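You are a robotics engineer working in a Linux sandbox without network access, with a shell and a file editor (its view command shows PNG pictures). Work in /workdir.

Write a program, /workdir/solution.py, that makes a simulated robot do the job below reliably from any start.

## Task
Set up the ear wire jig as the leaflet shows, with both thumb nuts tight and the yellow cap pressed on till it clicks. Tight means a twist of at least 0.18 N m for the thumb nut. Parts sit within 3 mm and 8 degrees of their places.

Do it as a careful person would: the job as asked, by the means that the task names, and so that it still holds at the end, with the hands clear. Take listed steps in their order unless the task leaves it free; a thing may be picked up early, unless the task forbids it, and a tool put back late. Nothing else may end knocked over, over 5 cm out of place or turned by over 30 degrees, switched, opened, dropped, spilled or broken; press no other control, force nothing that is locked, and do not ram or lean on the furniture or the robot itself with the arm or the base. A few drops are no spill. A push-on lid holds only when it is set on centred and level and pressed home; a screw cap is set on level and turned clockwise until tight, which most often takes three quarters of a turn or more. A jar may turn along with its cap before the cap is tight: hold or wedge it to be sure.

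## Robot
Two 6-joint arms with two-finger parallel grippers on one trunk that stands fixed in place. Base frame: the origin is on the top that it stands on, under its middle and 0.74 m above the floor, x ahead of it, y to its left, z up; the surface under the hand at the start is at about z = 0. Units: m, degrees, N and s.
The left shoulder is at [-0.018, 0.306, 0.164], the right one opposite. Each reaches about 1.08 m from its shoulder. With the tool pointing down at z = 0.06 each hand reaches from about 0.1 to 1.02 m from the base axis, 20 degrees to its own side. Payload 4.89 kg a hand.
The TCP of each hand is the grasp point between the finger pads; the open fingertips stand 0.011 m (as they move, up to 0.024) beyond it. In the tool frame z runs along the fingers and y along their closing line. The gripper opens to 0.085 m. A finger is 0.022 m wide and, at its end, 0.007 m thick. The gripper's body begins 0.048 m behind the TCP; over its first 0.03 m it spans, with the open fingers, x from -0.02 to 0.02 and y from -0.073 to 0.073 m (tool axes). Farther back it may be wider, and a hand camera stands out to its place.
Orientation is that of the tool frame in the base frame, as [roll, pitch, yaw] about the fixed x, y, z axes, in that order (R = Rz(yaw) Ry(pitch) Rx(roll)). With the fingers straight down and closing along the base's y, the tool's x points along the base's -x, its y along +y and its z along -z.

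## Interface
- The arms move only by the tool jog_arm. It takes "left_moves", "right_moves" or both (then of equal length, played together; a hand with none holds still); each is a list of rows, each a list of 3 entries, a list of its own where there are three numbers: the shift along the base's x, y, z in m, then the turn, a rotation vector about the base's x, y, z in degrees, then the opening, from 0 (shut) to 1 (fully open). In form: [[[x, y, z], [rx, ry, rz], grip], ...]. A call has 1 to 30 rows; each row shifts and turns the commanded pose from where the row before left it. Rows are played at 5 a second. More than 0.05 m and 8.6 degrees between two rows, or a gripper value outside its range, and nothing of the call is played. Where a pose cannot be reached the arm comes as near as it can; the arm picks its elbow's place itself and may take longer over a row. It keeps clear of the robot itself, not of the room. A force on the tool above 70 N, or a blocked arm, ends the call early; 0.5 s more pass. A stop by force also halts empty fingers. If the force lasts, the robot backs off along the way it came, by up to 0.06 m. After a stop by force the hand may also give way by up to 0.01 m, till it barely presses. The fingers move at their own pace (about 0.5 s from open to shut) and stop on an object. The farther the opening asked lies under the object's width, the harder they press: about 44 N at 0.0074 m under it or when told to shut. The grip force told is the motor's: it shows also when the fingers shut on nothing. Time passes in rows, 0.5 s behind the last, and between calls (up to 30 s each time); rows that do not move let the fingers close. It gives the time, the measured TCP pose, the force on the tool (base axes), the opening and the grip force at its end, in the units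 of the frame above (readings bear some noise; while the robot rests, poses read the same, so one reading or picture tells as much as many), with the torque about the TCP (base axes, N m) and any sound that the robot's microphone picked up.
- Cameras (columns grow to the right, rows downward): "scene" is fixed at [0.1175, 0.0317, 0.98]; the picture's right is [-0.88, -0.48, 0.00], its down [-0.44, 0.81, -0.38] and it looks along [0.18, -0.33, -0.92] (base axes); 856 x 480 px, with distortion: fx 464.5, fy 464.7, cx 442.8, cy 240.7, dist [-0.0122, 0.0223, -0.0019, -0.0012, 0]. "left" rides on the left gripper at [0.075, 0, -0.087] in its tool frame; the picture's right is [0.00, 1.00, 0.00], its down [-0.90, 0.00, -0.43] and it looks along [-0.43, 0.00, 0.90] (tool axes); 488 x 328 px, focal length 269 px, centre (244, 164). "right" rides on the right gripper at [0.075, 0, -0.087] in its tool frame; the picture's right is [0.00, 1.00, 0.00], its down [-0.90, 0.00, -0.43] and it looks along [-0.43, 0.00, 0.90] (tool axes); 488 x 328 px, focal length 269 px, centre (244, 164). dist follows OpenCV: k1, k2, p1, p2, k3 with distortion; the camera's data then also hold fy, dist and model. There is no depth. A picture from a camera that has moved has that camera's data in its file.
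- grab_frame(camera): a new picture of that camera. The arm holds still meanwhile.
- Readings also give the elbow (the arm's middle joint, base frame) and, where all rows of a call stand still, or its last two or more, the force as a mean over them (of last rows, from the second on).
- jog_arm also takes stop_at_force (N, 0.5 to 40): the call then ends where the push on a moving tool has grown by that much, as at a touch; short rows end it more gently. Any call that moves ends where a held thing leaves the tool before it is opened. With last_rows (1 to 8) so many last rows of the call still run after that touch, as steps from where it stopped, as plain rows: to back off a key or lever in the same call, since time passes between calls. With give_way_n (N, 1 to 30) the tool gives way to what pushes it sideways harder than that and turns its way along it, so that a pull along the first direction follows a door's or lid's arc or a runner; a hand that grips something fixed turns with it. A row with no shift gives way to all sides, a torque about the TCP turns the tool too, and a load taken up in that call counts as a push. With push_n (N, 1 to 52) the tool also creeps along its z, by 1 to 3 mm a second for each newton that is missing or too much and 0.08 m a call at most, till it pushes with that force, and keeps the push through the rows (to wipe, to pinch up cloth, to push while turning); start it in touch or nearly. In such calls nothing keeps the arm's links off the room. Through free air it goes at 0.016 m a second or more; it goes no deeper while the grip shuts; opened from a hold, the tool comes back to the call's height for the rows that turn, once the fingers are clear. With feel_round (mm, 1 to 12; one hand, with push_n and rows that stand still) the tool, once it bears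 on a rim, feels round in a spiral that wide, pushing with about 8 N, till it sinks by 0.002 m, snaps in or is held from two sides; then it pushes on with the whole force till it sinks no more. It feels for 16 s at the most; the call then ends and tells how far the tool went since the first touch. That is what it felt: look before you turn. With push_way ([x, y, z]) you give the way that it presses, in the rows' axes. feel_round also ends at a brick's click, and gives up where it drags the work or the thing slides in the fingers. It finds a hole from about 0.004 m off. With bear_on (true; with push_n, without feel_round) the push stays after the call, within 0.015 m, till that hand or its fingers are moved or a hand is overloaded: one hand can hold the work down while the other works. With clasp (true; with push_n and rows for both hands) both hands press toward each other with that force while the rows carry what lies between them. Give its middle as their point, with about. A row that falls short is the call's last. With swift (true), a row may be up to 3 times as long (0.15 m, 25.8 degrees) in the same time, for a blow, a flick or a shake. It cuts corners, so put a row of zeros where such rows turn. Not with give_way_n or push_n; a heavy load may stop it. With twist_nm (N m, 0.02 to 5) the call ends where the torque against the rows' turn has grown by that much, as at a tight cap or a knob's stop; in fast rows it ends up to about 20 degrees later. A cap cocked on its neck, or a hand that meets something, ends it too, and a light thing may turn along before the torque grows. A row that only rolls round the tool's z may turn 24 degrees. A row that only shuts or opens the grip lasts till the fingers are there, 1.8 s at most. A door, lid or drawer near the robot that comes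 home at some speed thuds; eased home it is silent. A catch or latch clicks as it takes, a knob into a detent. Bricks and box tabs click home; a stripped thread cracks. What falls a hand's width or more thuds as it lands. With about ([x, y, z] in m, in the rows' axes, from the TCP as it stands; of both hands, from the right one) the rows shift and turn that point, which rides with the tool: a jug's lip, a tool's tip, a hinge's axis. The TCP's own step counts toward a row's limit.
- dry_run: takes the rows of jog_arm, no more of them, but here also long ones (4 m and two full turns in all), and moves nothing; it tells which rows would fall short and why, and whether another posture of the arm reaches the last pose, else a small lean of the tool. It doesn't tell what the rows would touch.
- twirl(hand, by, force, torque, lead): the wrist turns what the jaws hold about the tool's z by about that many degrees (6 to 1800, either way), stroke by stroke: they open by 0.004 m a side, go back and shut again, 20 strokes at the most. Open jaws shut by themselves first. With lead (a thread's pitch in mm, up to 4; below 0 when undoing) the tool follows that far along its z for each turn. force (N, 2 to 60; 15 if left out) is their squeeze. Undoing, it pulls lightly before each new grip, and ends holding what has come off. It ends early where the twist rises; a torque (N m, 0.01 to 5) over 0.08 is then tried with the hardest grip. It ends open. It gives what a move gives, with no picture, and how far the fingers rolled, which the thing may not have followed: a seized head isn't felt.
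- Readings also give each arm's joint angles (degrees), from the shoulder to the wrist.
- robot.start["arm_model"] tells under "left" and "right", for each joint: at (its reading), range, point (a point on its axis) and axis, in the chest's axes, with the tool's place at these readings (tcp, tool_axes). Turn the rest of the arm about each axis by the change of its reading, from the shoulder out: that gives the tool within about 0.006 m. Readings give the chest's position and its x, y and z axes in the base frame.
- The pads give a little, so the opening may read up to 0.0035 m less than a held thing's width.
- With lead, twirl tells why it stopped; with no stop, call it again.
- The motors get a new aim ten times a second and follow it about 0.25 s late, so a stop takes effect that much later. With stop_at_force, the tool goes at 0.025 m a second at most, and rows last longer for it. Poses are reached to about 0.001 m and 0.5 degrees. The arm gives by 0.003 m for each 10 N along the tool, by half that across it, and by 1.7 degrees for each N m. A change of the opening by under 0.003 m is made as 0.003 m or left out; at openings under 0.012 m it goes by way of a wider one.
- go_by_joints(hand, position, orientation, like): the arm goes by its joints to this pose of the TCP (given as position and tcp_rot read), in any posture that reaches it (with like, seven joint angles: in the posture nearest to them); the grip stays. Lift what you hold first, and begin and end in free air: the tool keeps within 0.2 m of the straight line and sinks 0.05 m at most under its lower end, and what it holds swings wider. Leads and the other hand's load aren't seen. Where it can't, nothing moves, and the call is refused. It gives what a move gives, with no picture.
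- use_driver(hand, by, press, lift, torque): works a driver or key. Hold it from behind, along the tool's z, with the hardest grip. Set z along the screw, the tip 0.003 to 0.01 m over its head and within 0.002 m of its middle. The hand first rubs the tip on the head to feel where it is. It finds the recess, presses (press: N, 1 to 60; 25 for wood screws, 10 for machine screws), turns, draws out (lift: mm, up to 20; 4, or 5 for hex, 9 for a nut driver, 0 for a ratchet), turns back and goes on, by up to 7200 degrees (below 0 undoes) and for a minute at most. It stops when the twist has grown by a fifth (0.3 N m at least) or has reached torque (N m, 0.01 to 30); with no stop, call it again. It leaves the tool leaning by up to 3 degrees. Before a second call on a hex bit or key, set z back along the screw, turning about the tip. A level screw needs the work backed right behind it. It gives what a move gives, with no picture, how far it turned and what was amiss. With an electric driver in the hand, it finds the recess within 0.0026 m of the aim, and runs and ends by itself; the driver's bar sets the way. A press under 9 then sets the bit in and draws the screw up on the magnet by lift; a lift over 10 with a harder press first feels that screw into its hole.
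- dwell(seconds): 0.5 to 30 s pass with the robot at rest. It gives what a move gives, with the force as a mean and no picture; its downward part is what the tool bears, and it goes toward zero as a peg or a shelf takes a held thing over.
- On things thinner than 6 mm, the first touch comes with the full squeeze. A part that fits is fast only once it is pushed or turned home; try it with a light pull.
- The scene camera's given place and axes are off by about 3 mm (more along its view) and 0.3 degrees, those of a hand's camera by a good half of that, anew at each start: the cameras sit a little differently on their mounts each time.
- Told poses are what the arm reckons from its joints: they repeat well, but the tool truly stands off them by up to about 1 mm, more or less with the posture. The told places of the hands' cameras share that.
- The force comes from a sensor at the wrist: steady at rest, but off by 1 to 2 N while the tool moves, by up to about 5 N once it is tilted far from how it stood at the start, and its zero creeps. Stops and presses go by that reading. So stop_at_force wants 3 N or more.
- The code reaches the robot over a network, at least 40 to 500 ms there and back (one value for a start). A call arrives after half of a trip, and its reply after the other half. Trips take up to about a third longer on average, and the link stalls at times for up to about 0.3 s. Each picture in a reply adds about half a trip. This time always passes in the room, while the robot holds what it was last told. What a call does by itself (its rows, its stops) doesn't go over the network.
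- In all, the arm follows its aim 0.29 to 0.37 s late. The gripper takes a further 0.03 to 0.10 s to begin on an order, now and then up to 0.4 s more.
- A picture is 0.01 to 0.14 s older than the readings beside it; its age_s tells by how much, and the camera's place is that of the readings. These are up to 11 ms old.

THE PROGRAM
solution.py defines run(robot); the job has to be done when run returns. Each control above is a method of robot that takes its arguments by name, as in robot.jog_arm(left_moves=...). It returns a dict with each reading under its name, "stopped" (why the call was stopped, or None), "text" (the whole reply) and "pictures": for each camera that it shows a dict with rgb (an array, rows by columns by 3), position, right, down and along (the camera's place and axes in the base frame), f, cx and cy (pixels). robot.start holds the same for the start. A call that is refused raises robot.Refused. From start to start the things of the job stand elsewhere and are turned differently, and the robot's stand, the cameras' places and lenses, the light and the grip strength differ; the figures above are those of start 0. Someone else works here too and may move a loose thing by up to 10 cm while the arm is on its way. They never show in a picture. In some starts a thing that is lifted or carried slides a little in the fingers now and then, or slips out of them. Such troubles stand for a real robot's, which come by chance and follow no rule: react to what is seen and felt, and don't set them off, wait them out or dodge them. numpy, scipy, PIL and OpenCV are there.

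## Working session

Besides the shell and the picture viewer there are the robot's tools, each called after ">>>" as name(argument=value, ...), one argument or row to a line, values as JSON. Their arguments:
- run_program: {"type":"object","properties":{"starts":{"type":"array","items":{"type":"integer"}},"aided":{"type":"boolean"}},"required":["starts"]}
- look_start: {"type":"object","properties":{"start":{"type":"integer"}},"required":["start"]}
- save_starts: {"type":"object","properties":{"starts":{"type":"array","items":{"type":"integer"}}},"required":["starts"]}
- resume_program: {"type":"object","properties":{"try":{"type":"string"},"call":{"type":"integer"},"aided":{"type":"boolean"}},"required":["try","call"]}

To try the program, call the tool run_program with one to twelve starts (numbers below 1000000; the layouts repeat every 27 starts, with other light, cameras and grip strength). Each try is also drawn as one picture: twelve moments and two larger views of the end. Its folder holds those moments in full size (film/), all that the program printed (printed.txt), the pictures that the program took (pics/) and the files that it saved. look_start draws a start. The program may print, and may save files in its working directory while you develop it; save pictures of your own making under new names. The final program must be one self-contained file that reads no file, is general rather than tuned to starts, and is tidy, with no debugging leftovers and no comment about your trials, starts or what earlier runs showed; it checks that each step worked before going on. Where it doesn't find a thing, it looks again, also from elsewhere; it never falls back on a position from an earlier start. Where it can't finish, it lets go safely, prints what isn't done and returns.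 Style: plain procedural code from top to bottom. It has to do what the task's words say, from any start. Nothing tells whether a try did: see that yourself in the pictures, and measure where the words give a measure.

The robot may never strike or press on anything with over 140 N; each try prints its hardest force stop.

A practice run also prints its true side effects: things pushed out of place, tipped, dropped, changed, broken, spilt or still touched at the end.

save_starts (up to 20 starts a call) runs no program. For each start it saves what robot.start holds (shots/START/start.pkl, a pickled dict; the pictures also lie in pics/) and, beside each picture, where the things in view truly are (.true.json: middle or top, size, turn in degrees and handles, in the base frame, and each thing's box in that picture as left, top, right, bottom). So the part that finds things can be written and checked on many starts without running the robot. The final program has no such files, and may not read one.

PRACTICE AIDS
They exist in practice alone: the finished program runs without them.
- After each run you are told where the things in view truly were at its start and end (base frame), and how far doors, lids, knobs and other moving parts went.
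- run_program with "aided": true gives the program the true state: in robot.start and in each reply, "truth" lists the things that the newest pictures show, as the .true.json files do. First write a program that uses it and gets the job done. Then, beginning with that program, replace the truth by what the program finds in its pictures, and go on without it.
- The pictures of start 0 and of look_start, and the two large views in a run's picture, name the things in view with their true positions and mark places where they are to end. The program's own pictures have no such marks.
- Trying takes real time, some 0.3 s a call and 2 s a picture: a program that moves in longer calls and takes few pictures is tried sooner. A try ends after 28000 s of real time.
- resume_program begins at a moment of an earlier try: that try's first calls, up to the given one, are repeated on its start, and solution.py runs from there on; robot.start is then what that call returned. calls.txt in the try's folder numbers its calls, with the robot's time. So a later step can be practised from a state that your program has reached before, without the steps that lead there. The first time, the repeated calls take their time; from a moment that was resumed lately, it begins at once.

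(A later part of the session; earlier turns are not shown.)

```bash
cd /workdir && wc -l dev/src/*.py && cat dev/src/a_*.py dev/src/b_*.py dev/src/c_*.py
```

```text
  108 dev/src/a_geometry.py
   73 dev/src/b_drawings.py
  162 dev/src/c_robot.py
  132 dev/src/d_motion.py
  204 dev/src/e_camera.py
  105 dev/src/f_jig.py
  260 dev/src/g_parts.py
  117 dev/src/h_planning.py
  153 dev/src/i_handling.py
   53 dev/src/z_run.py
 1367 total
"""Sets up the ear wire jig with the right arm and its hand camera.

The program finds the jig's plate, surveys the bench, and then takes the leaflet's steps in their
order: find the part, plan a grasp that suits both its present place and its seat, carry it over,
feel it home, fasten it, and look whether it sits.  Poses are 4 x 4 matrices in the base frame.
Lengths are in metres, except in the drawings made with block() and drum(), which are in mm.
"""
import contextlib
import functools
import itertools

import cv2
import numpy as np
from scipy.optimize import least_squares
from scipy.sparse.csgraph import dijkstra
from scipy.spatial.transform import Rotation

# ---------------------------------------------------------------- poses and solids

MM = 0.001
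UP = np.array([0.0, 0.0, 1.0])
inverse = np.linalg.inv


def length(v):
    return np.sqrt(np.einsum("...i,...i", v, v))


def unit(v):
    return v / np.maximum(length(v), 1e-12)[..., None]


def angle_between(a, b):
    return np.degrees(np.arccos(np.clip((unit(a) * unit(b)).sum(-1), -1, 1)))


def pose(x=0.0, y=0.0, z=0.0, roll=0.0, pitch=0.0, yaw=0.0):
    T = np.eye(4)
    T[:3, :3] = Rotation.from_euler("xyz", [roll, pitch, yaw], degrees=True).as_matrix()
    T[:3, 3] = x, y, z
    return T


def shifted(T, shift):
    T = T.copy()
    T[..., :3, 3] += shift
    return T


def nudge(step):
    """The pose made of a shift and a rotation vector."""
    T = np.eye(4)
    T[:3, :3] = cv2.Rodrigues(np.asarray(step[3:], float))[0]
    T[:3, 3] = step[:3]
    return T


def apply(T, points):
    return np.asarray(points, float) @ T[:3, :3].T + T[:3, 3]


def turn_between(a, b):
    """The rotation vector, in degrees about the base axes, from pose a to pose b."""
    return Rotation.from_matrix(b[:3, :3] @ a[:3, :3].T).as_rotvec(degrees=True)


def block(x0, x1, y0, y1, z0, z1):
    """A solid is (pose of its middle, half sizes, whether it is round about its z)."""
    low, high = np.array([x0, y0, z0]) * MM, np.array([x1, y1, z1]) * MM
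    return pose(*(low + high) / 2), (high - low) / 2, False


def drum(x, y, radius, z0, z1):
    return block(x - radius, x + radius, y - radius, y + radius, z0, z1)[:2] + (True,)


def placed(T, solids):
    return [(T @ middle, half, is_round) for middle, half, is_round in solids]


def distance(solid, points):
    """Signed distance from points to a solid."""
    T, half, is_round = solid
    x, y, z = np.moveaxis(np.abs((points - T[:3, 3]) @ T[:3, :3]), -1, 0)
    over = np.array([np.hypot(x, y) - half[0], z - half[2]] if is_round
                    else [x - half[0], y - half[1], z - half[2]])
    return np.sqrt((np.maximum(over, 0) ** 2).sum(0)) + np.minimum(over.max(0), 0)


def first_hit(solids, eye, rays):
    """How many ray lengths from the eye each ray meets one of the solids (inf for none)."""
    nearest = np.full(rays.shape[:-1], np.inf)
    for T, half, is_round in solids:
        start = (eye - T[:3, 3]) @ T[:3, :3]
        way = np.moveaxis(rays @ T[:3, :3], -1, 0) + 1e-12
        enter, leave = 0.0, np.inf
        for i in (2,) if is_round else (0, 1, 2):
            middle, spread = -start[i] / way[i], half[i] / np.abs(way[i])
            enter, leave = np.maximum(enter, middle - spread), np.minimum(leave, middle + spread)
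        if is_round:
            square = way[0] ** 2 + way[1] ** 2
            middle = -(start[0] * way[0] + start[1] * way[1]) / square
            spread = np.sqrt(np.maximum(middle ** 2 - (start[:2] @ start[:2] - half[0] ** 2) / square, 0))
            enter, leave = np.maximum(enter, middle - spread), np.minimum(leave, middle + spread)
        nearest = np.where((enter < leave) & (enter < nearest), enter, nearest)
    return nearest


# ---------------------------------------------------------------- drawings

# The jig's frame lies on the bench under the plate's middle: x to the far side, y to the left.
PLATE_TOP = 0.020
PLATE = block(-69, 69, -110, 110, 0, 20)
RACK = block(-59, 58, -312.5, -177.5, 0, 20)
HOLES = {row + str(i + 1): (x, 34 - 34 * i) for row, x in (("A", 8), ("B", -26)) for i in range(4)}
POSTS = [drum(21, 82, 3, 20, 43), drum(-47, 82, 3, 20, 43), drum(47, 34, 5, 20, 40),
         drum(56.8, -45, 3, 20, 27), drum(37.2, -45, 3, 20, 27)]
LUGS = [block(-21, 3, -132, 132, 0, 2.5), drum(-9, 122, 5, 0, 6), drum(-9, -122, 5, 0, 6),
        block(-81, 80, -257, -233, 0, 2.5), drum(-70, -245, 5, 0, 6), drum(70, -245, 5, 0, 6)]
BENCH = block(-390, 420, -410, 1400, -100, 0)
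CLUTTER = block(-2000, 2000, -2000, 2000, -100, 36)
WALLS = [block(-2000, 2000, -900, -425, -800, 2000), block(450, 900, -900, 2000, -800, 2000),
         block(-2000, -208, -500, -197, 253, 291), block(-2000, -225, -500, -405, 253, 2000)]

# The leaflet's frame lies in the middle of its foot, x up its face and z out of it.
LEAFLET_LEAN = 61.5
LEAFLET = block(0, 300, -211, 211, -8, 0)
LEAFLET_ROOM = block(-4, 305, -215, 215, -12, 2)
LEAFLET_STAND = block(70, 195, -215, 215, 0, 120)

# Each part stands on z = 0 of its own frame.  Its first solid has the part's colour.  Bores are
# (x, y, radius, z of the mouth); holds, the places to grip it by, are (x, z, yaw, width, height, cost).
PIN = drum(0, 0, 3.9, 0, 13.5)
KINDS = {
    "wire guide": dict(
        colour="blue", round=False, repeat=180, pinned=False, entry=23, proud=0,
        solids=[block(-50, 50, -12, 12, 0, 12)],
        bores=[(x, 0, 3.6, z) for x in (-34, 34) for z in (0, 12)],
        holds=[(x, 6, 0, 24, 12, x / 50) for x in (0, 18, 36)]),
    "thumb nut": dict(
        colour="gold", round=True, repeat=15, pinned=False, entry=11, proud=6,
        solids=[drum(0, 0, 12.6, 4.4, 15), drum(0, 0, 7, 0, 4.4)],
        bores=[(0, 0, 3.3, 0), (0, 0, 3.3, 15)], holds=[(0, 9.5, 0, 25.5, 11, 0)]),
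    "bending lever": dict(
        colour="red", round=False, repeat=360, pinned=False, entry=20, proud=0,
        solids=[block(104.5, 164, -7.5, 7.5, 0, 15.5), block(10, 104.5, -6, 6, 0, 12),
                drum(0, 0, 12, 0, 12), drum(45, 0, 3, 12, 26)],
        bores=[(0, 0, 5.4, 0), (0, 0, 5.4, 12)],
        holds=[(x, 6, 0, 12, 12, abs(x - 60) / 40) for x in (32, 45, 60, 74, 88)] + [(45, 19, 90, 6, 14, 2)]),
    "pivot cap": dict(
        colour="gold", round=True, repeat=15, pinned=False, entry=8, proud=2,
        solids=[drum(0, 0, 10.6, 1, 11.8), drum(0, 0, 9.3, 11.8, 14.2), drum(0, 0, 9.7, 0, 1)],
        bores=[(0, 0, 5, 0)], holds=[(0, 6.2, 0, 22, 12, 0)]),
    "nylon roller": dict(
        colour="white", round=True, repeat=15, pinned=False, entry=14, proud=0,
        solids=[drum(0, 0, 9.9, 0, 14)],
        bores=[(0, 0, 3.4, 0), (0, 0, 3.4, 14)], holds=[(0, 7, 0, 20, 14, 0)]),
    "small former": dict(
        colour="red", round=True, repeat=15, pinned=True, entry=14, proud=0,
        solids=[drum(0, 0, 10.8, 13.5, 33.3), PIN], bores=[], holds=[(0, 24, 0, 22, 19, 0)]),
    "large former": dict(
        colour="gold", round=True, repeat=15, pinned=True, entry=14, proud=0,
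        solids=[drum(0, 0, 16.7, 13.5, 33.5), PIN], bores=[], holds=[(0, 24, 0, 34, 19, 0)]),
    "stop peg": dict(
        colour="black", round=True, repeat=15, pinned=True, entry=14, proud=0,
        solids=[drum(0, 0, 6.3, 13.5, 32.8), PIN], bores=[], holds=[(0, 24, 0, 13, 19, 0)]),
}

# What the leaflet shows, in its order: each part and its seat in the jig's frame.
STEPS = [
    ("wire guide", pose(-0.013, 0.082, 0.020)),
    ("thumb nut", pose(0.021, 0.082, 0.032)),
    ("thumb nut", pose(-0.047, 0.082, 0.032)),
    ("bending lever", pose(0.047, 0.034, 0.020, yaw=-90)),
    ("pivot cap", pose(0.047, 0.034, 0.032)),
    ("nylon roller", pose(0.047, -0.011, 0.032)),
] + [(kind, pose(*np.array(HOLES[hole]) * MM, 0.006)) for kind, hole in (
    ("small former", "A2"), ("large former", "B3"),
    ("stop peg", "B1"), ("stop peg", "A4"), ("stop peg", "B4"))]


# ---------------------------------------------------------------- the robot's shape

SHOULDER = np.array([0.06, -0.42, 0.164])
UPPER_ARM, FOREARM, SIDESTEP, WRIST, HAND = 0.425, 0.392, 0.134, 0.1, 0.242
JOINTS_LOW = np.radians([-165, -90, 10, -60, 22, -168])
JOINTS_HIGH = np.radians([165, 107, 162, 265, 158, 168])
JOINT_WEIGHTS = np.array([0.45, 0.35, 0.35, 0.2, 0.2, 0.08])
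DOWN = pose(pitch=180)
FULLY_OPEN = 0.085
CAMERA_AT = np.array([0.075, 0, -0.087])
PEDESTAL = [drum(60, -420, 78, 0, 30), drum(60, -420, 70, 0, 70), drum(60, -420, 63, 0, 228)]
TRUNK = [drum(0, 0, 45, 0, 70), block(-100, 74, -30, 30, 60, 108), drum(-10, 0, 35, 100, 900),
         drum(60, 420, 78, 0, 228), block(-150, 125, 215, 480, 100, 650)]


def joints_for(T):
    """The right arm's six joint angles for tool poses, and whether the joints allow them."""
    x, z = T[..., :3, 0], T[..., :3, 2]
    wrist = T[..., :3, 3] - HAND * z - SHOULDER
    radius = np.maximum(length(wrist[..., :2]), SIDESTEP)
    pan = np.arctan2(wrist[..., 1], wrist[..., 0]) - np.arcsin(SIDESTEP / radius)
    ahead = np.stack([np.cos(pan), np.sin(pan), 0 * pan], -1)
    side = np.cross(UP, ahead)
    link = unit(np.cross(z, side))
    out, high = ((wrist - WRIST * link) * ahead).sum(-1), (wrist - WRIST * link)[..., 2]
    bend = (out ** 2 + high ** 2 - UPPER_ARM ** 2 - FOREARM ** 2) / (2 * UPPER_ARM * FOREARM)
    elbow = np.arccos(np.clip(bend, -1, 1))
    lift = np.arctan2(out, high) - np.arctan2(FOREARM * np.sin(elbow), UPPER_ARM + FOREARM * np.cos(elbow))
    q = np.stack([pan, lift, elbow, lift + elbow + np.arctan2(link[..., 2], (link * ahead).sum(-1)),
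                  np.radians(angle_between(z, side)),
                  np.arctan2((x * np.cross(link, z)).sum(-1), -(x * link).sum(-1))], -1)
    return q, (radius > 0.17) & ((q > JOINTS_LOW) & (q < JOINTS_HIGH)).all(-1)


def arm_at(q):
    """The tool poses and the links, as (one end, other end, radius), at rows of joint angles."""
    pan, lift, elbow, bend, lean, roll = np.moveaxis(q, -1, 0)[..., None]
    ahead = np.concatenate([np.cos(pan), np.sin(pan), 0 * pan], -1)
    side = np.cross(UP, ahead)
    upper, fore, link = (np.sin(a) * ahead + np.cos(a) * UP
                         for a in (lift, lift + elbow, lift + elbow - bend + np.pi / 2))
    z = np.sin(lean) * np.cross(side, link) + np.cos(lean) * side
    x = np.sin(roll) * np.cross(link, z) - np.cos(roll) * link
    knee = SHOULDER + UPPER_ARM * upper
    first = knee + FOREARM * fore
    second = first + SIDESTEP * side
    third = second + WRIST * link
    T = np.tile(np.eye(4), q.shape[:-1] + (1, 1))
    T[..., :3, :] = np.stack([x, np.cross(z, x), z, third + HAND * z], -1)
    return T, [(SHOULDER + 0 * side, SHOULDER + 0.158 * side, 0.06),
               (SHOULDER + 0.138 * side, knee + 0.138 * side, 0.05),
               (knee + 0.02 * side, knee + 0.15 * side, 0.06),
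               (knee, first, 0.042),
               (first - 0.018 * side, second, 0.044),
               (second - 0.018 * link, third, 0.043),
               (third - 0.02 * z, third + 0.1 * z, 0.042)]


def fingertip(opening):
    """How far the fingertips stand beyond the TCP."""
    return np.sqrt(0.0575 ** 2 - (opening / 2 - 0.0057) ** 2) - 0.033


def hand_balls(opening):
    """Balls (x, y, z, radius) in the tool frame that outline the gripper and its camera."""
    pad, tip = opening / 2 / MM, fingertip(opening) / MM
    half = [(x, pad + y, tip - back, 0) for x in (-11, -5.5, 0, 5.5, 11) for y in (0, 7.5)
            for back in (0, 5, 10, 16, 23, 30, 37)] + [(x, pad + 3.7, tip, 0) for x in (-11, 0, 11)]
    for share in np.linspace(0, 1, 7):
        half += [(x * (7 + 6 * share), pad + 12 + 19 * share, tip - 6 - 40 * share, 0) for x in (-1, 0, 1)]
    for share in np.linspace(0, 1, 4):
        half += [(0, pad + 25 + share * (31 - 0.75 * pad), tip - 51 - 43 * share, 10)]
        half += [(x, pad + 7 + share * (6 - pad), (tip - 45) * (1 - share) - 77 * share, 8) for x in (-12, 12)]
    half += [(0, 10, -65, 17), (0, 27, -86, 18), (-41, 6, -97, 17), (-41, 6, -111, 17)]
    half += [(27 * np.cos(a), 27 * np.sin(a), -115, 13) for a in np.radians([18, 54, 90, 126, 162])]
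    middle = [(83, 0, -101, 21), (55, 0, -118, 10)]
    return np.vstack([half, np.array(half) * [1, -1, 1, 1], middle]) * MM


def rim_points(solids):
    """Points round the upper and lower rims of solids."""
    points = []
    for middle, half, is_round in solids:
        if is_round:
            rim = [(np.cos(a), np.sin(a)) for a in np.radians(range(0, 360, 30))]
        else:
            rim = [(x, y) for x in np.linspace(-1, 1, 12) for y in (-1, 0, 1)]
        points += list(apply(middle, [(x, y, z) * half for x, y in rim for z in (-1, 1)]))
    return np.array(points)


def part_balls(kind, T):
    """A part's outline, as balls without size."""
    return np.pad(rim_points(placed(T, KINDS[kind]["solids"])), ((0, 0), (0, 1)))


def gap_to_solids(points, radii, solids, enough=0.03):
    """For each row of balls, the least gap to the solids; gaps beyond enough are not told apart."""
    gap = np.full(len(points), enough)
    centres = points.mean(1)
    spans = (length(points - centres[:, None]) + radii).max(1)
    for solid in solids:
        rows = np.flatnonzero(distance(solid, centres) - spans < enough)
        top = solid[0][2, 3] + np.abs(solid[0][2, :3]) @ solid[1]
        low = np.flatnonzero((points[rows, :, 2] - radii < top + enough).any(0))
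        if len(low):
            gap[rows] = np.minimum(gap[rows], (distance(solid, points[rows][:, low]) - radii[low]).min(1))
    return gap


def carried(T, balls):
    """The middles of balls that ride on the tool, for rows of tool poses."""
    return balls[:, :3] @ T[:, :3, :3].transpose(0, 2, 1) + T[:, None, :3, 3]


def arm_gap(s, q, opening):
    """For rows of joint angles, the room that is left beyond the arm's safety margins."""
    T, links = arm_at(q)
    hand = hand_balls(opening)
    hand = hand[(hand[:, 3] > 0.009) | (hand[:, 2] > hand[:, 2].max() - MM)]
    shares = np.linspace(0, 1, 9)[:, None]
    points = np.concatenate([a[:, None] + shares * (b - a)[:, None] for a, b, _ in links], 1)
    radii = np.repeat([radius for _, _, radius in links], len(shares))
    room = gap_to_solids(points, radii, s["room"] + s["leaflet"] + s["fixtures"][:2], 0.045) - 0.012
    bench = (points[..., 2] - radii).min(1) - 0.05
    outer = 4 * len(shares)
    points = np.concatenate([points[:, outer:], carried(T, hand)], 1)
    radii = np.r_[radii[outer:], hand[:, 3]]
    gaps = [room, bench, gap_to_solids(points, radii, PEDESTAL, 0.055) - 0.022,
            gap_to_solids(points[:, :-len(hand)], radii[:-len(hand)], TRUNK, 0.045) - 0.012]
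    for a, b, radius in links[:2]:
        offsets, span = points - a[:, None], (b - a)[:, None]
        along = np.clip(np.einsum("...i,...i", offsets, span) / length(span) ** 2, 0, 1)
        gaps.append((length(offsets - along[..., None] * span) - radii).min(1) - radius - 0.024)
    return np.min(gaps, axis=0)


def without(things, but):
    return [thing for thing in things if not any(thing is other for other in but)]


def obstacles(s, but=()):
    """All solids that the hand has to keep clear of, leaving out the things in but."""
    things = without(s["loose"] + s["strangers"] + s["seated"], but)
    return sum((thing["solids"] for thing in things), PEDESTAL + TRUNK + s["room"] + s["leaflet"] + s["fixtures"])


def clearance(s, T, opening, solids, held=None):
    """For rows of tool poses, the hand's gap to the solids and the arm's spare room."""
    q, allowed = joints_for(T)
    balls = hand_balls(opening)
    if held:
        balls = np.vstack([balls, part_balls(held["kind"], held["pose"])])
    hand, arm = np.full((2, len(T)), -1.0)
    if allowed.any():
        arm[allowed] = arm_gap(s, q[allowed], opening)
        allowed = arm > -0.02
    if allowed.any():
        hand[allowed] = gap_to_solids(carried(T[allowed], balls), balls[:, 3], solids)
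    return hand, arm
```

```bash
cd /workdir && cat dev/src/d_*.py dev/src/e_*.py dev/src/f_*.py
```

```text
# ---------------------------------------------------------------- moving the arm


class Trouble(Exception):
    """Something did not go as meant; the step is then tried anew."""


def note(s, reply):
    s["tool"] = pose(*reply["right_position"], *reply["right_tcp_rot"])
    s["width"], s["force"] = reply["right_opening"], np.array(reply["right_force"])
    return reply


def rows_through(poses, opening):
    return [[(b[:3, 3] - a[:3, 3]).tolist(), turn_between(a, b).tolist(), float(min(opening / FULLY_OPEN, 1))]
            for a, b in zip(poses, poses[1:])]


def straight(a, b, pace=0.02):
    """The poses after a on the straight way to b, one for each row."""
    shift, turn = b[:3, 3] - a[:3, 3], turn_between(a, b)
    count = int(max(length(shift) / pace, length(turn) / 8)) + 1
    poses = []
    for share in np.arange(1, count + 1) / count:
        poses.append(shifted(a, share * shift))
        poses[-1][:3, :3] = Rotation.from_rotvec(share * turn, degrees=True).as_matrix() @ a[:3, :3]
    return poses


def play(s, poses, **options):
    """Take the tool through the poses, one row each, and keep track of the commanded pose."""
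    for first in range(0, len(poses), 30):
        chain = [s["aim"], *poses[first:first + 30]]
        reply = note(s, s["robot"].jog_arm(right_moves=rows_through(chain, s["opening"]), **options))
        s["aim"] = s["tool"] if reply["stopped"] else chain[-1]
        if reply["stopped"]:
            break
    return reply


def move(s, poses, **options):
    """A move through free air, which has to arrive."""
    stopped = play(s, poses, **options)["stopped"]
    miss, turn = s["tool"][:3, 3] - s["aim"][:3, 3], turn_between(s["aim"], s["tool"])
    if stopped or length(miss) > 0.006 or length(turn) > 3:
        s["aim"] = s["tool"]
        raise Trouble(stopped or "the arm fell short")
    # The commanded pose is not told, so its estimate is drawn toward each reading.
    s["aim"] = shifted(s["aim"], miss * (0.3 if length(miss) < 0.0012 else 0.8))
    s["aim"][:3, :3] = Rotation.from_rotvec(0.3 * turn, degrees=True).as_matrix() @ s["aim"][:3, :3]


def set_opening(s, opening):
    s["opening"] = opening
    play(s, [s["aim"]])


def joint_way(a, b, pace=0.02):
    """The tool poses, about pace apart, as the joints go evenly from a to b."""
    return arm_at(np.linspace(a, b, int(length((b - a) * JOINT_WEIGHTS) / pace) + 2))[0]


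def route(s, start, goal, opening, held):
    """Joint angles to go through from start to goal, clear of all that is known; None if none are found."""
    solids = obstacles(s) + [CLUTTER]

    def gaps(poses):
        hand, arm = clearance(s, poses, opening, solids, held)
        return np.minimum(hand, arm + 0.005)

    ends = np.array([start, goal])
    end_joints, end_gaps = joints_for(ends)[0], gaps(ends)
    outward = unit((ends[:, :3, 3] - SHOULDER) * [1, 1, 0])
    posts = [shifted(ends, up * UP + out * outward) for up in (0, 0.03, 0.08, 0.2) for out in (0, 0.08, -0.08)]
    posts = np.vstack(posts[1:] + [[pose(0.35, -0.42, z) @ DOWN for z in (0.12, 0.35)]])
    nodes = [np.r_[pan, q[1:5], roll] for q in joints_for(posts)[0]
             for pan, roll in np.linspace(*end_joints[:, [0, 5]], 3).tolist() + [q[[0, 5]]]]
    nodes = np.unique(np.round(nodes, 4), axis=0)
    nodes = np.vstack([end_joints, nodes[gaps(arm_at(nodes)[0]) > 0.015]])
    costs = length((nodes[:, None] - nodes) * JOINT_WEIGHTS) + 0.03
    free = set()
    for _ in range(150):
        total, before = dijkstra(costs, indices=1, return_predecessors=True)
        if total[0] > 100:
            break
        way = [0]
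        while way[-1] != 1:
            way.append(before[way[-1]])
        for i, j in set(zip(way, way[1:])) - free:
            poses = joint_way(nodes[i], nodes[j], 0.015)
            away = length(poses[:, None, :3, 3] - ends[:, :3, 3])
            if (gaps(poses) < np.minimum(0.015, (end_gaps - 0.001 + 0.1 * away).min(1))).any():
                costs[i, j] = costs[j, i] = 1000
                break
            free.add((i, j))
        else:
            return nodes[way]
    return None


def paced(corners, pace):
    """Row poses along a route, easing in and out."""
    fine = np.vstack([joint_way(a, b, 0.002) for a, b in zip(corners, corners[1:])])
    turns = Rotation.from_matrix(fine[1:, :3, :3] @ fine[:-1, :3, :3].transpose(0, 2, 1)).magnitude()
    rows = np.r_[0, np.maximum(length(np.diff(fine[:, :3, 3], axis=0)) / pace, np.degrees(turns) / 7).cumsum()]
    steps = np.r_[0.4, np.ones(int(rows[-1]) + 1), 0.4, 0.1]
    marks = np.searchsorted(rows, steps.cumsum()[:-1] / steps.sum() * rows[-1])
    return list(fine[marks]) + [fine[-1]]


def within_reach(s, poses):
    """Ask the robot whether it could follow the poses."""
    some = [poses[i] for i in np.unique(np.linspace(0, len(poses) - 1, 30).round().astype(int))]
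    try:
        text = s["robot"].dry_run(right_moves=rows_through([s["aim"]] + some, s["opening"]))["text"]
    except s["robot"].Refused:
        return False
    return "would fall short" not in text


def travel(s, goal, beyond=()):
    """Go to goal if there is a clear way, and if the arm could go on from there; tell whether it went."""
    corners = route(s, s["aim"], goal, max(s["opening"], s["width"]), s["held"])
    if corners is None:
        return False
    poses = paced(corners, 0.025 if s["held"] else 0.04)
    if not within_reach(s, poses + list(beyond)):
        return False
    move(s, poses)
    return True


# ---------------------------------------------------------------- the hand camera


def pixels(view, points):
    """Where points lie in a view, in array coordinates."""
    local = (points - view["eye"][:3, 3]) @ view["eye"][:3, :3]
    return view["f"] * local[..., :2] / np.maximum(local[..., 2:], 0.01) + view["centre"]


def rays_through(view, at):
    flat = (np.asarray(at, float) - view["centre"]) / view["f"]
    return flat @ view["eye"][:3, :2].T + view["eye"][:3, 2]


def on_level(view, at, height):
    """The points at a height that are seen at these pixels."""
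    rays = rays_through(view, at)
    return view["eye"][:3, 3] + rays * (height - view["eye"][2, 3]) / np.minimum(rays[..., 2:], -1e-6)


def sample(image, at, mode=cv2.INTER_NEAREST):
    """An image's values at rows of pixels; zero outside of it."""
    return cv2.remap(image, np.float32(at), None, mode)


def arm_solids(T):
    """The arm's links as round solids, a little larger than they are."""
    solids = []
    for a, b, radius in arm_at(joints_for(T)[0])[1][:6]:
        middle = pose(*(a + b) / 2)
        middle[:3, :3] = np.linalg.svd([b - a])[2][::-1].T
        solids.append((middle, np.array([radius, radius, length(b - a) / 2 + radius]) + 0.008, True))
    return solids


def make_view(s, picture):
    """A picture with its camera's pose and a mask of where the hand is not in the way."""
    told = pose(*picture["position"])
    told[:3, :3] = Rotation.from_matrix(np.c_[picture["right"], picture["down"], picture["along"]]).as_matrix()
    view = dict(told=told, eye=told @ s["mount"], f=picture["f"], tool=s["tool"],
                centre=np.array([picture["cx"], picture["cy"]]) - 0.5,
                image=cv2.GaussianBlur(np.float32(picture["rgb"]), (0, 0), 0.6),
                open=np.ones(picture["rgb"].shape[:2], np.uint8),
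                screens=arm_solids(s["tool"]) + PEDESTAL + TRUNK)
    balls = hand_balls(s["width"])
    rim = np.vstack([np.eye(3), -np.eye(3)])
    for side, (near, far) in itertools.product((-1, 1), ((-0.026, 1), (-0.08, -0.005))):
        some = balls[(side * balls[:, 1] >= 0) & (balls[:, 2] > near) & (balls[:, 2] < far)]
        at = pixels(view, apply(s["tool"], (some[:, None, :3] + some[:, None, 3:] * rim).reshape(-1, 3)))
        cv2.fillConvexPoly(view["open"], cv2.convexHull(np.int32(np.round(at))), 0)
    return view


def snap(s):
    return make_view(s, s["robot"].grab_frame(camera="right")["pictures"]["right"])


def look_at(s, point, away, lean=0, side=None, yaw=None, unlike=()):
    """Take a picture of a point from about that far away, and lean degrees off straight above.

    Where it can, the camera stands on the given side of the point (a bearing in degrees), with the
    tool at the given yaw, and sees the point from another direction than the views in unlike did.
    """
    stands = [(0, 0)] + list(itertools.product((15, 28, 40), range(0, 360, 30)))
    leans, sides, yaws, aways = np.array([(*stand, turn, away * more) for stand in stands
                                          for turn in range(0, 360, 30) for more in (1, 1.3)]).T
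    bearing = np.radians(sides)
    tipped = Rotation.from_rotvec(leans[:, None] * np.c_[-np.sin(bearing), np.cos(bearing), 0 * bearing], degrees=True)
    toward = tipped.apply(UP)
    T = np.tile(np.eye(4), (len(leans), 1, 1))
    T[:, :3, :3] = (tipped * Rotation.from_euler("yz", np.c_[0 * yaws + 199, yaws], degrees=True)).as_matrix()
    T[:, :3, 3] = point + aways[:, None] * toward - T[:, :3, :3] @ CAMERA_AT
    cost = length((joints_for(T)[0] - joints_for(s["aim"])[0]) * JOINT_WEIGHTS)
    cost += np.abs(leans - lean) / 25 + 3 * (aways / away - 1)
    for wanted, offered in ((side, sides), (yaw, yaws)):
        if wanted is not None:
            cost += np.abs((offered - wanted + 180) % 360 - 180) / 30
    for view in unlike:
        cost += np.maximum(0, 1 - angle_between(toward, view["eye"][:3, 3] - point) / 35) * 4
    screens = PEDESTAL + TRUNK + s["room"][1:] + s["leaflet"]
    for spot in apply(pose(*point), [(0, 0, 0), (0.02, 0, 0), (-0.02, 0, 0), (0, 0.02, 0), (0, -0.02, 0)]):
        cost += first_hit(screens, spot, toward) < aways
    for some in np.array_split(np.argsort(cost), 15):
        hand, arm = clearance(s, T[some], max(s["opening"], s["width"]), obstacles(s) + [CLUTTER], s["held"])
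        for i in some[(hand > 0.02) & (arm > 0.008)][:8]:
            if first_hit(arm_solids(T[i]), point, toward[i:i + 1])[0] > aways[i] and travel(s, T[i]):
                return snap(s)
    raise Trouble("there is no way to get a look")


def outline(solids, bores, eye, spacing=0.002):
    """Points and tangents along the edges of solids and of their bores that are seen from the eye."""
    points, tangents = [], []

    def line(a, b):
        count = int(length(b - a) / spacing) + 1
        points.append(a + (b - a) * (np.arange(count)[:, None] + 0.5) / count)
        tangents.append(np.tile(unit(b - a), (count, 1)))

    def ring(T, radius, z):
        a = np.linspace(0, 2 * np.pi, max(12, int(2 * np.pi * radius / spacing)), endpoint=False)
        points.append(apply(T, np.c_[radius * np.cos(a), radius * np.sin(a), z + 0 * a]))
        tangents.append(np.c_[-np.sin(a), np.cos(a), 0 * a] @ T[:3, :3].T)

    for T, half, is_round in solids:
        if is_round:
            x, y, _ = (eye - T[:3, 3]) @ T[:3, :3]
            for sign in (-1, 1):
                ring(T, half[0], sign * half[2])
                if np.hypot(x, y) > half[0]:
                    a = np.arctan2(y, x) + sign * np.arccos(half[0] / np.hypot(x, y))
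                    line(*apply(T, [(np.cos(a), np.sin(a), z) * half for z in (-1, 1)]))
        else:
            for axis, u, v in itertools.product(range(3), (-1, 1), (-1, 1)):
                line(*apply(T, np.roll([[-1, u, v], [1, u, v]], axis, 1) * half))
    for x, y, radius, z in bores:
        ring(shifted(np.eye(4), [x * MM, y * MM, 0]), radius * MM, z * MM)
    points, tangents = np.vstack(points), np.vstack(tangents)
    rays = unit(points - eye)
    aside = 0.003 * unit(np.cross(rays, tangents))
    depths = first_hit(solids, eye, np.array([rays, rays + aside, rays - aside]))
    joint = sum(distance(solid, points) < 0.002 for solid in solids) > 1
    seen = (depths[0] > length(points - eye) - 0.0005) & (np.abs((rays * tangents).sum(1)) < 0.96)
    seen &= ~joint | np.isinf(depths[1:]).any(0)
    return points[seen], tangents[seen]


def nearest_edges(view, points, tangents, reach):
    """For outline points: the picture's normals, how far along them an edge lies, and its strength."""
    at = pixels(view, points)
    normals = unit(pixels(view, points + 1e-4 * tangents) - at) @ [[0, -1], [1, 0]]
    steps = np.arange(-reach - 1, reach + 1.1, 0.5)
    profile = sample(view["image"], at[:, None] + steps[:, None] * normals[:, None], cv2.INTER_CUBIC)
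    slope = length(profile[:, 2:] - profile[:, :-2])
    before, here, after = slope[:, :-2], slope[:, 1:-1], slope[:, 2:]
    peaks = here * (here > before) * (here >= after) * np.exp(-0.85 * (steps[2:-2] / reach) ** 2)
    best = np.arange(len(at)), peaks.argmax(1)
    bend = np.minimum(before[best] - 2 * here[best] + after[best], -1e-6)
    return normals, steps[2:-2][best[1]] + 0.25 * (before[best] - after[best]) / bend, peaks[best]


def in_sight(view, points, screens=(), margin=4):
    """Which points are in the picture, with neither the robot nor one of the screens before them."""
    around = margin * np.array([(0, 0), (1, 0), (-1, 0), (0, 1), (0, -1)])
    eye = view["eye"][:3, 3]
    clear = first_hit(view["screens"] + list(screens), eye, unit(points - eye)) > length(points - eye) - 0.001
    return clear & sample(view["open"], pixels(view, points)[:, None] + around).all(1)


def sighting(view, edges, T, reach, screens):
    """Compare an outline with a view.

    For the points with an edge nearby: how they move across it as the shape and the camera shift
    and turn, how far off it they are, and their normals.  Last, how many points are in sight.
    """
    axes, eye = view["eye"][:3, :3], view["eye"][:3, 3]
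    points, tangents = edges(apply(inverse(T), eye))
    points, tangents = apply(T, points), tangents @ T[:3, :3].T
    seen = in_sight(view, points, screens, reach + 1.5)
    normals, misses, strength = nearest_edges(view, points, tangents, reach)
    local = (points - eye) @ axes
    slope = np.c_[normals, -(normals * local[:, :2]).sum(1) / local[:, 2]] * view["f"] / local[:, 2:]
    push = slope @ axes.T
    slopes = np.c_[push, np.cross(points - T[:3, 3], push), -slope, -np.cross(local, slope)]
    used = seen & (strength > 4)
    return slopes[used], misses[used], normals[used], seen.sum()


def solve(slopes, misses, guess, reach):
    """Least squares for unknowns of about unit size, with ever less weight on outliers."""
    for scale in np.geomspace(reach, 0.3 * reach, 4):
        weighted = slopes.T / (1 + ((misses - slopes @ guess) / scale) ** 2)
        guess = np.linalg.solve(weighted @ slopes + np.eye(len(guess)), weighted @ misses)
    return guess


def fit(views, edges, T, spread, reaches, screens=(), mount_spread=np.zeros(6)):
    """Move a shape, and perhaps the camera on its mount, till its outline lies on the pictures' edges.

    edges(eye) gives the outline in the shape's frame.  The spreads tell how far off each of three
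    shifts and three turns may be.  Returns the pose, the mount's change, and the share of the
    outline that has an edge under it.
    """
    spreads = np.r_[spread, mount_spread]
    change, found, mount = np.zeros(12), T, np.eye(4)
    for reach in reaches:
        sightings = [sighting(dict(view, eye=view["eye"] @ mount), edges, found, reach, screens) for view in views]
        if not any(len(misses) for _, misses, _, _ in sightings):
            return found, mount, 0.0
        slopes = np.vstack([each[0] for each in sightings]) * spreads
        misses = np.concatenate([each[1] for each in sightings]) + slopes @ change
        before, change = change, solve(slopes, misses, change, reach)
        step, mount = nudge((change * spreads)[:6]), nudge((change * spreads)[6:])
        found = shifted(T, step[:3, 3])
        found[:3, :3] = step[:3, :3] @ T[:3, :3]
    on_edge = 0
    for slopes, misses, normals, _ in sightings:
        # Each view may be off by a pixel of its own, as the arm's poses are.
        misses = misses - slopes * spreads @ (change - before)
        shift = solve(normals, misses, np.zeros(2), reaches[-1])
        on_edge += (np.abs(misses - normals @ shift / max(1, length(shift))) < 0.6).sum()
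    return found, mount, on_edge / sum(each[3] for each in sightings)


# ---------------------------------------------------------------- finding the jig and its leaflet

LEVEL = np.array([0.01, 0.01, 0, 0, 0, 0.1])


def plate_edges(eye):
    """The rim of the plate's top and the rims of its holes."""
    points, tangents = outline([PLATE], [(x, y, 4.2, 20) for x, y in HOLES.values()], eye, 0.006)
    top = points[:, 2] > PLATE_TOP - 1e-6
    return points[top], tangents[top]


def match_plate(view):
    """The jig's pose that suits a view best, and how well: the plate's rim and holes seen from above."""
    grain, half = 0.002, 70
    x, y = np.mgrid[-0.02:0.8:grain, -1.1:0.3:grain]
    at = pixels(view, np.dstack([x, y, 0 * x + PLATE_TOP]))
    above = np.log(sample(view["image"], at, cv2.INTER_LINEAR) + 10)
    shown = cv2.erode(sample(view["open"], at), np.ones((11, 11)))
    rims = np.minimum(length(np.dstack([cv2.Sobel(above, -1, 1, 0), cv2.Sobel(above, -1, 0, 1)])), 0.6) * shown
    pits = np.minimum(cv2.morphologyEx(above.mean(2), cv2.MORPH_BLACKHAT, np.ones((7, 7))), 0.6) * shown
    x, y = np.mgrid[-half:half + 1, -half:half + 1] * grain
    best = 0, np.eye(4)
    for yaw in range(-30, 31, 2):
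        spots = apply(pose(yaw=-yaw), np.dstack([x, y, 0 * x]))[..., :2]
        beyond = (np.abs(spots) - PLATE[1][:2]).max(2)
        off_hole = np.min([length(spots - np.array(hole) * MM) for hole in HOLES.values()], 0)
        score = 0
        for image, on, off in ((rims, np.abs(beyond) < 0.002, np.abs(beyond + 0.006) < 0.002),
                               (pits, off_hole < 0.004, np.abs(off_hole - 0.008) < 0.002)):
            score = score + cv2.filter2D(image, -1, np.float32(on / on.sum() - off / off.sum()))
        row, column = np.unravel_index(score.argmax(), score.shape)
        if score.max() > best[0]:
            best = score.max(), pose(row * grain - 0.02, column * grain - 1.1, yaw=yaw)
    return fit([view], plate_edges, best[1], LEVEL + [0, 0, 0.003, 0, 0, 0], (3, 2, 1.5))[::2]


def set_jig(s, T):
    s["jig"] = T
    s["room"] = placed(T, [BENCH] + WALLS)
    s["fixtures"] = placed(T, [PLATE, RACK] + POSTS + LUGS)


def clear_the_stage(s):
    """Lift both hands, and put the left one aside."""
    start = s["robot"].start
    left = pose(*start["left_position"], *start["left_tcp_rot"])
    raised = pose(0.42, left[1, 3], 0.42) @ DOWN
    way = [left] + straight(left, raised, 0.04) + straight(raised, pose(0.42, 0.5, 0.42) @ DOWN, 0.045)
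    for first in range(0, len(way) - 1, 30):
        if s["robot"].jog_arm(left_moves=rows_through(way[first:first + 31], FULLY_OPEN))["stopped"]:
            raise Trouble("the left arm could not be put aside")
    move(s, straight(s["aim"], shifted(s["aim"], max(0, 0.42 - s["aim"][2, 3]) * UP), 0.03))


def find_jig(s):
    """Look for the plate from high up, from one place after another."""
    for x, y in ((0.33, -0.42), (0.3, -0.25), (0.3, -0.55), (0.3, -0.05)):
        if travel(s, pose(x, y, 0.4, pitch=12) @ DOWN):
            T, support = match_plate(snap(s))
            if support > 0.55:
                return set_jig(s, shifted(T, -T[2, 3] * UP))
    raise Trouble("the jig's plate was not found")


def calibrate(s):
    """Find how the camera sits on its mount, from views of the plate with the hand turned all ways."""
    middle = apply(s["jig"], [0, 0, PLATE_TOP])
    views = [look_at(s, middle, away, lean, yaw=yaw) for away, lean, yaw in
             ((0.24, 15, -150), (0.2, 15, -80), (0.27, 0, -10), (0.2, 15, 50), (0.24, 15, 120))]
    T, mount, support = fit(views, plate_edges, s["jig"], LEVEL + [0, 0, 0.0002, 0, 0, 0], (8, 6, 4, 3, 2, 1.5, 1.5),
                            placed(s["jig"], POSTS), [0.003] * 3 + [0.006] * 3)
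    if support < 0.5:
        raise Trouble("the plate does not look like the jig's")
    s["mount"] = s["mount"] @ mount
    set_jig(s, T)
    return [dict(view, eye=view["told"] @ s["mount"]) for view in views]


def leaflet_edges(eye):
    points, tangents = outline([LEAFLET], [], eye, 0.02)
    return points[points[:, 2] > -1e-6], tangents[points[:, 2] > -1e-6]


def find_leaflet(s):
    """Find where the leaflet leans, by its being whiter than what is round it."""
    view = look_at(s, apply(s["jig"], [0.22, 0, 0.07]), 0.42, 40, side=180, yaw=0)
    white = np.log(cv2.morphologyEx(view["image"][..., 2], cv2.MORPH_CLOSE, np.ones((5, 5))) + 10)
    points, tangents = leaflet_edges(UP)
    inward = np.cross(UP, tangents)
    inward *= np.sign(((LEAFLET[0][:3, 3] - points) * inward).sum(1))[:, None]
    shifts = apply(s["jig"], np.mgrid[0.1:0.3:0.005, -0.18:0.18:0.007, 0:1].reshape(3, -1).T)
    best = -np.inf, None
    for yaw in range(-30, 31, 2):
        T = pose(pitch=-LEAFLET_LEAN, yaw=yaw)
        at = [pixels(view, shifts[:, None] + apply(T, points + side * inward)) for side in (0.009, -0.009)]
        step = np.clip(sample(white, at[0]) - sample(white, at[1]), -0.15, 0.15)
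        scores = (step * sample(view["open"], at[0]) * sample(view["open"], at[1])).sum(1)
        if scores.max() > best[0]:
            best = scores.max(), shifted(T, shifts[scores.argmax()])
    T = fit([view], leaflet_edges, best[1], LEVEL / 2, (4, 3, 2))[0]
    s["leaflet"] = placed(T, [LEAFLET_ROOM]) + placed(T @ pose(pitch=LEAFLET_LEAN), [LEAFLET_STAND])
    return view
```

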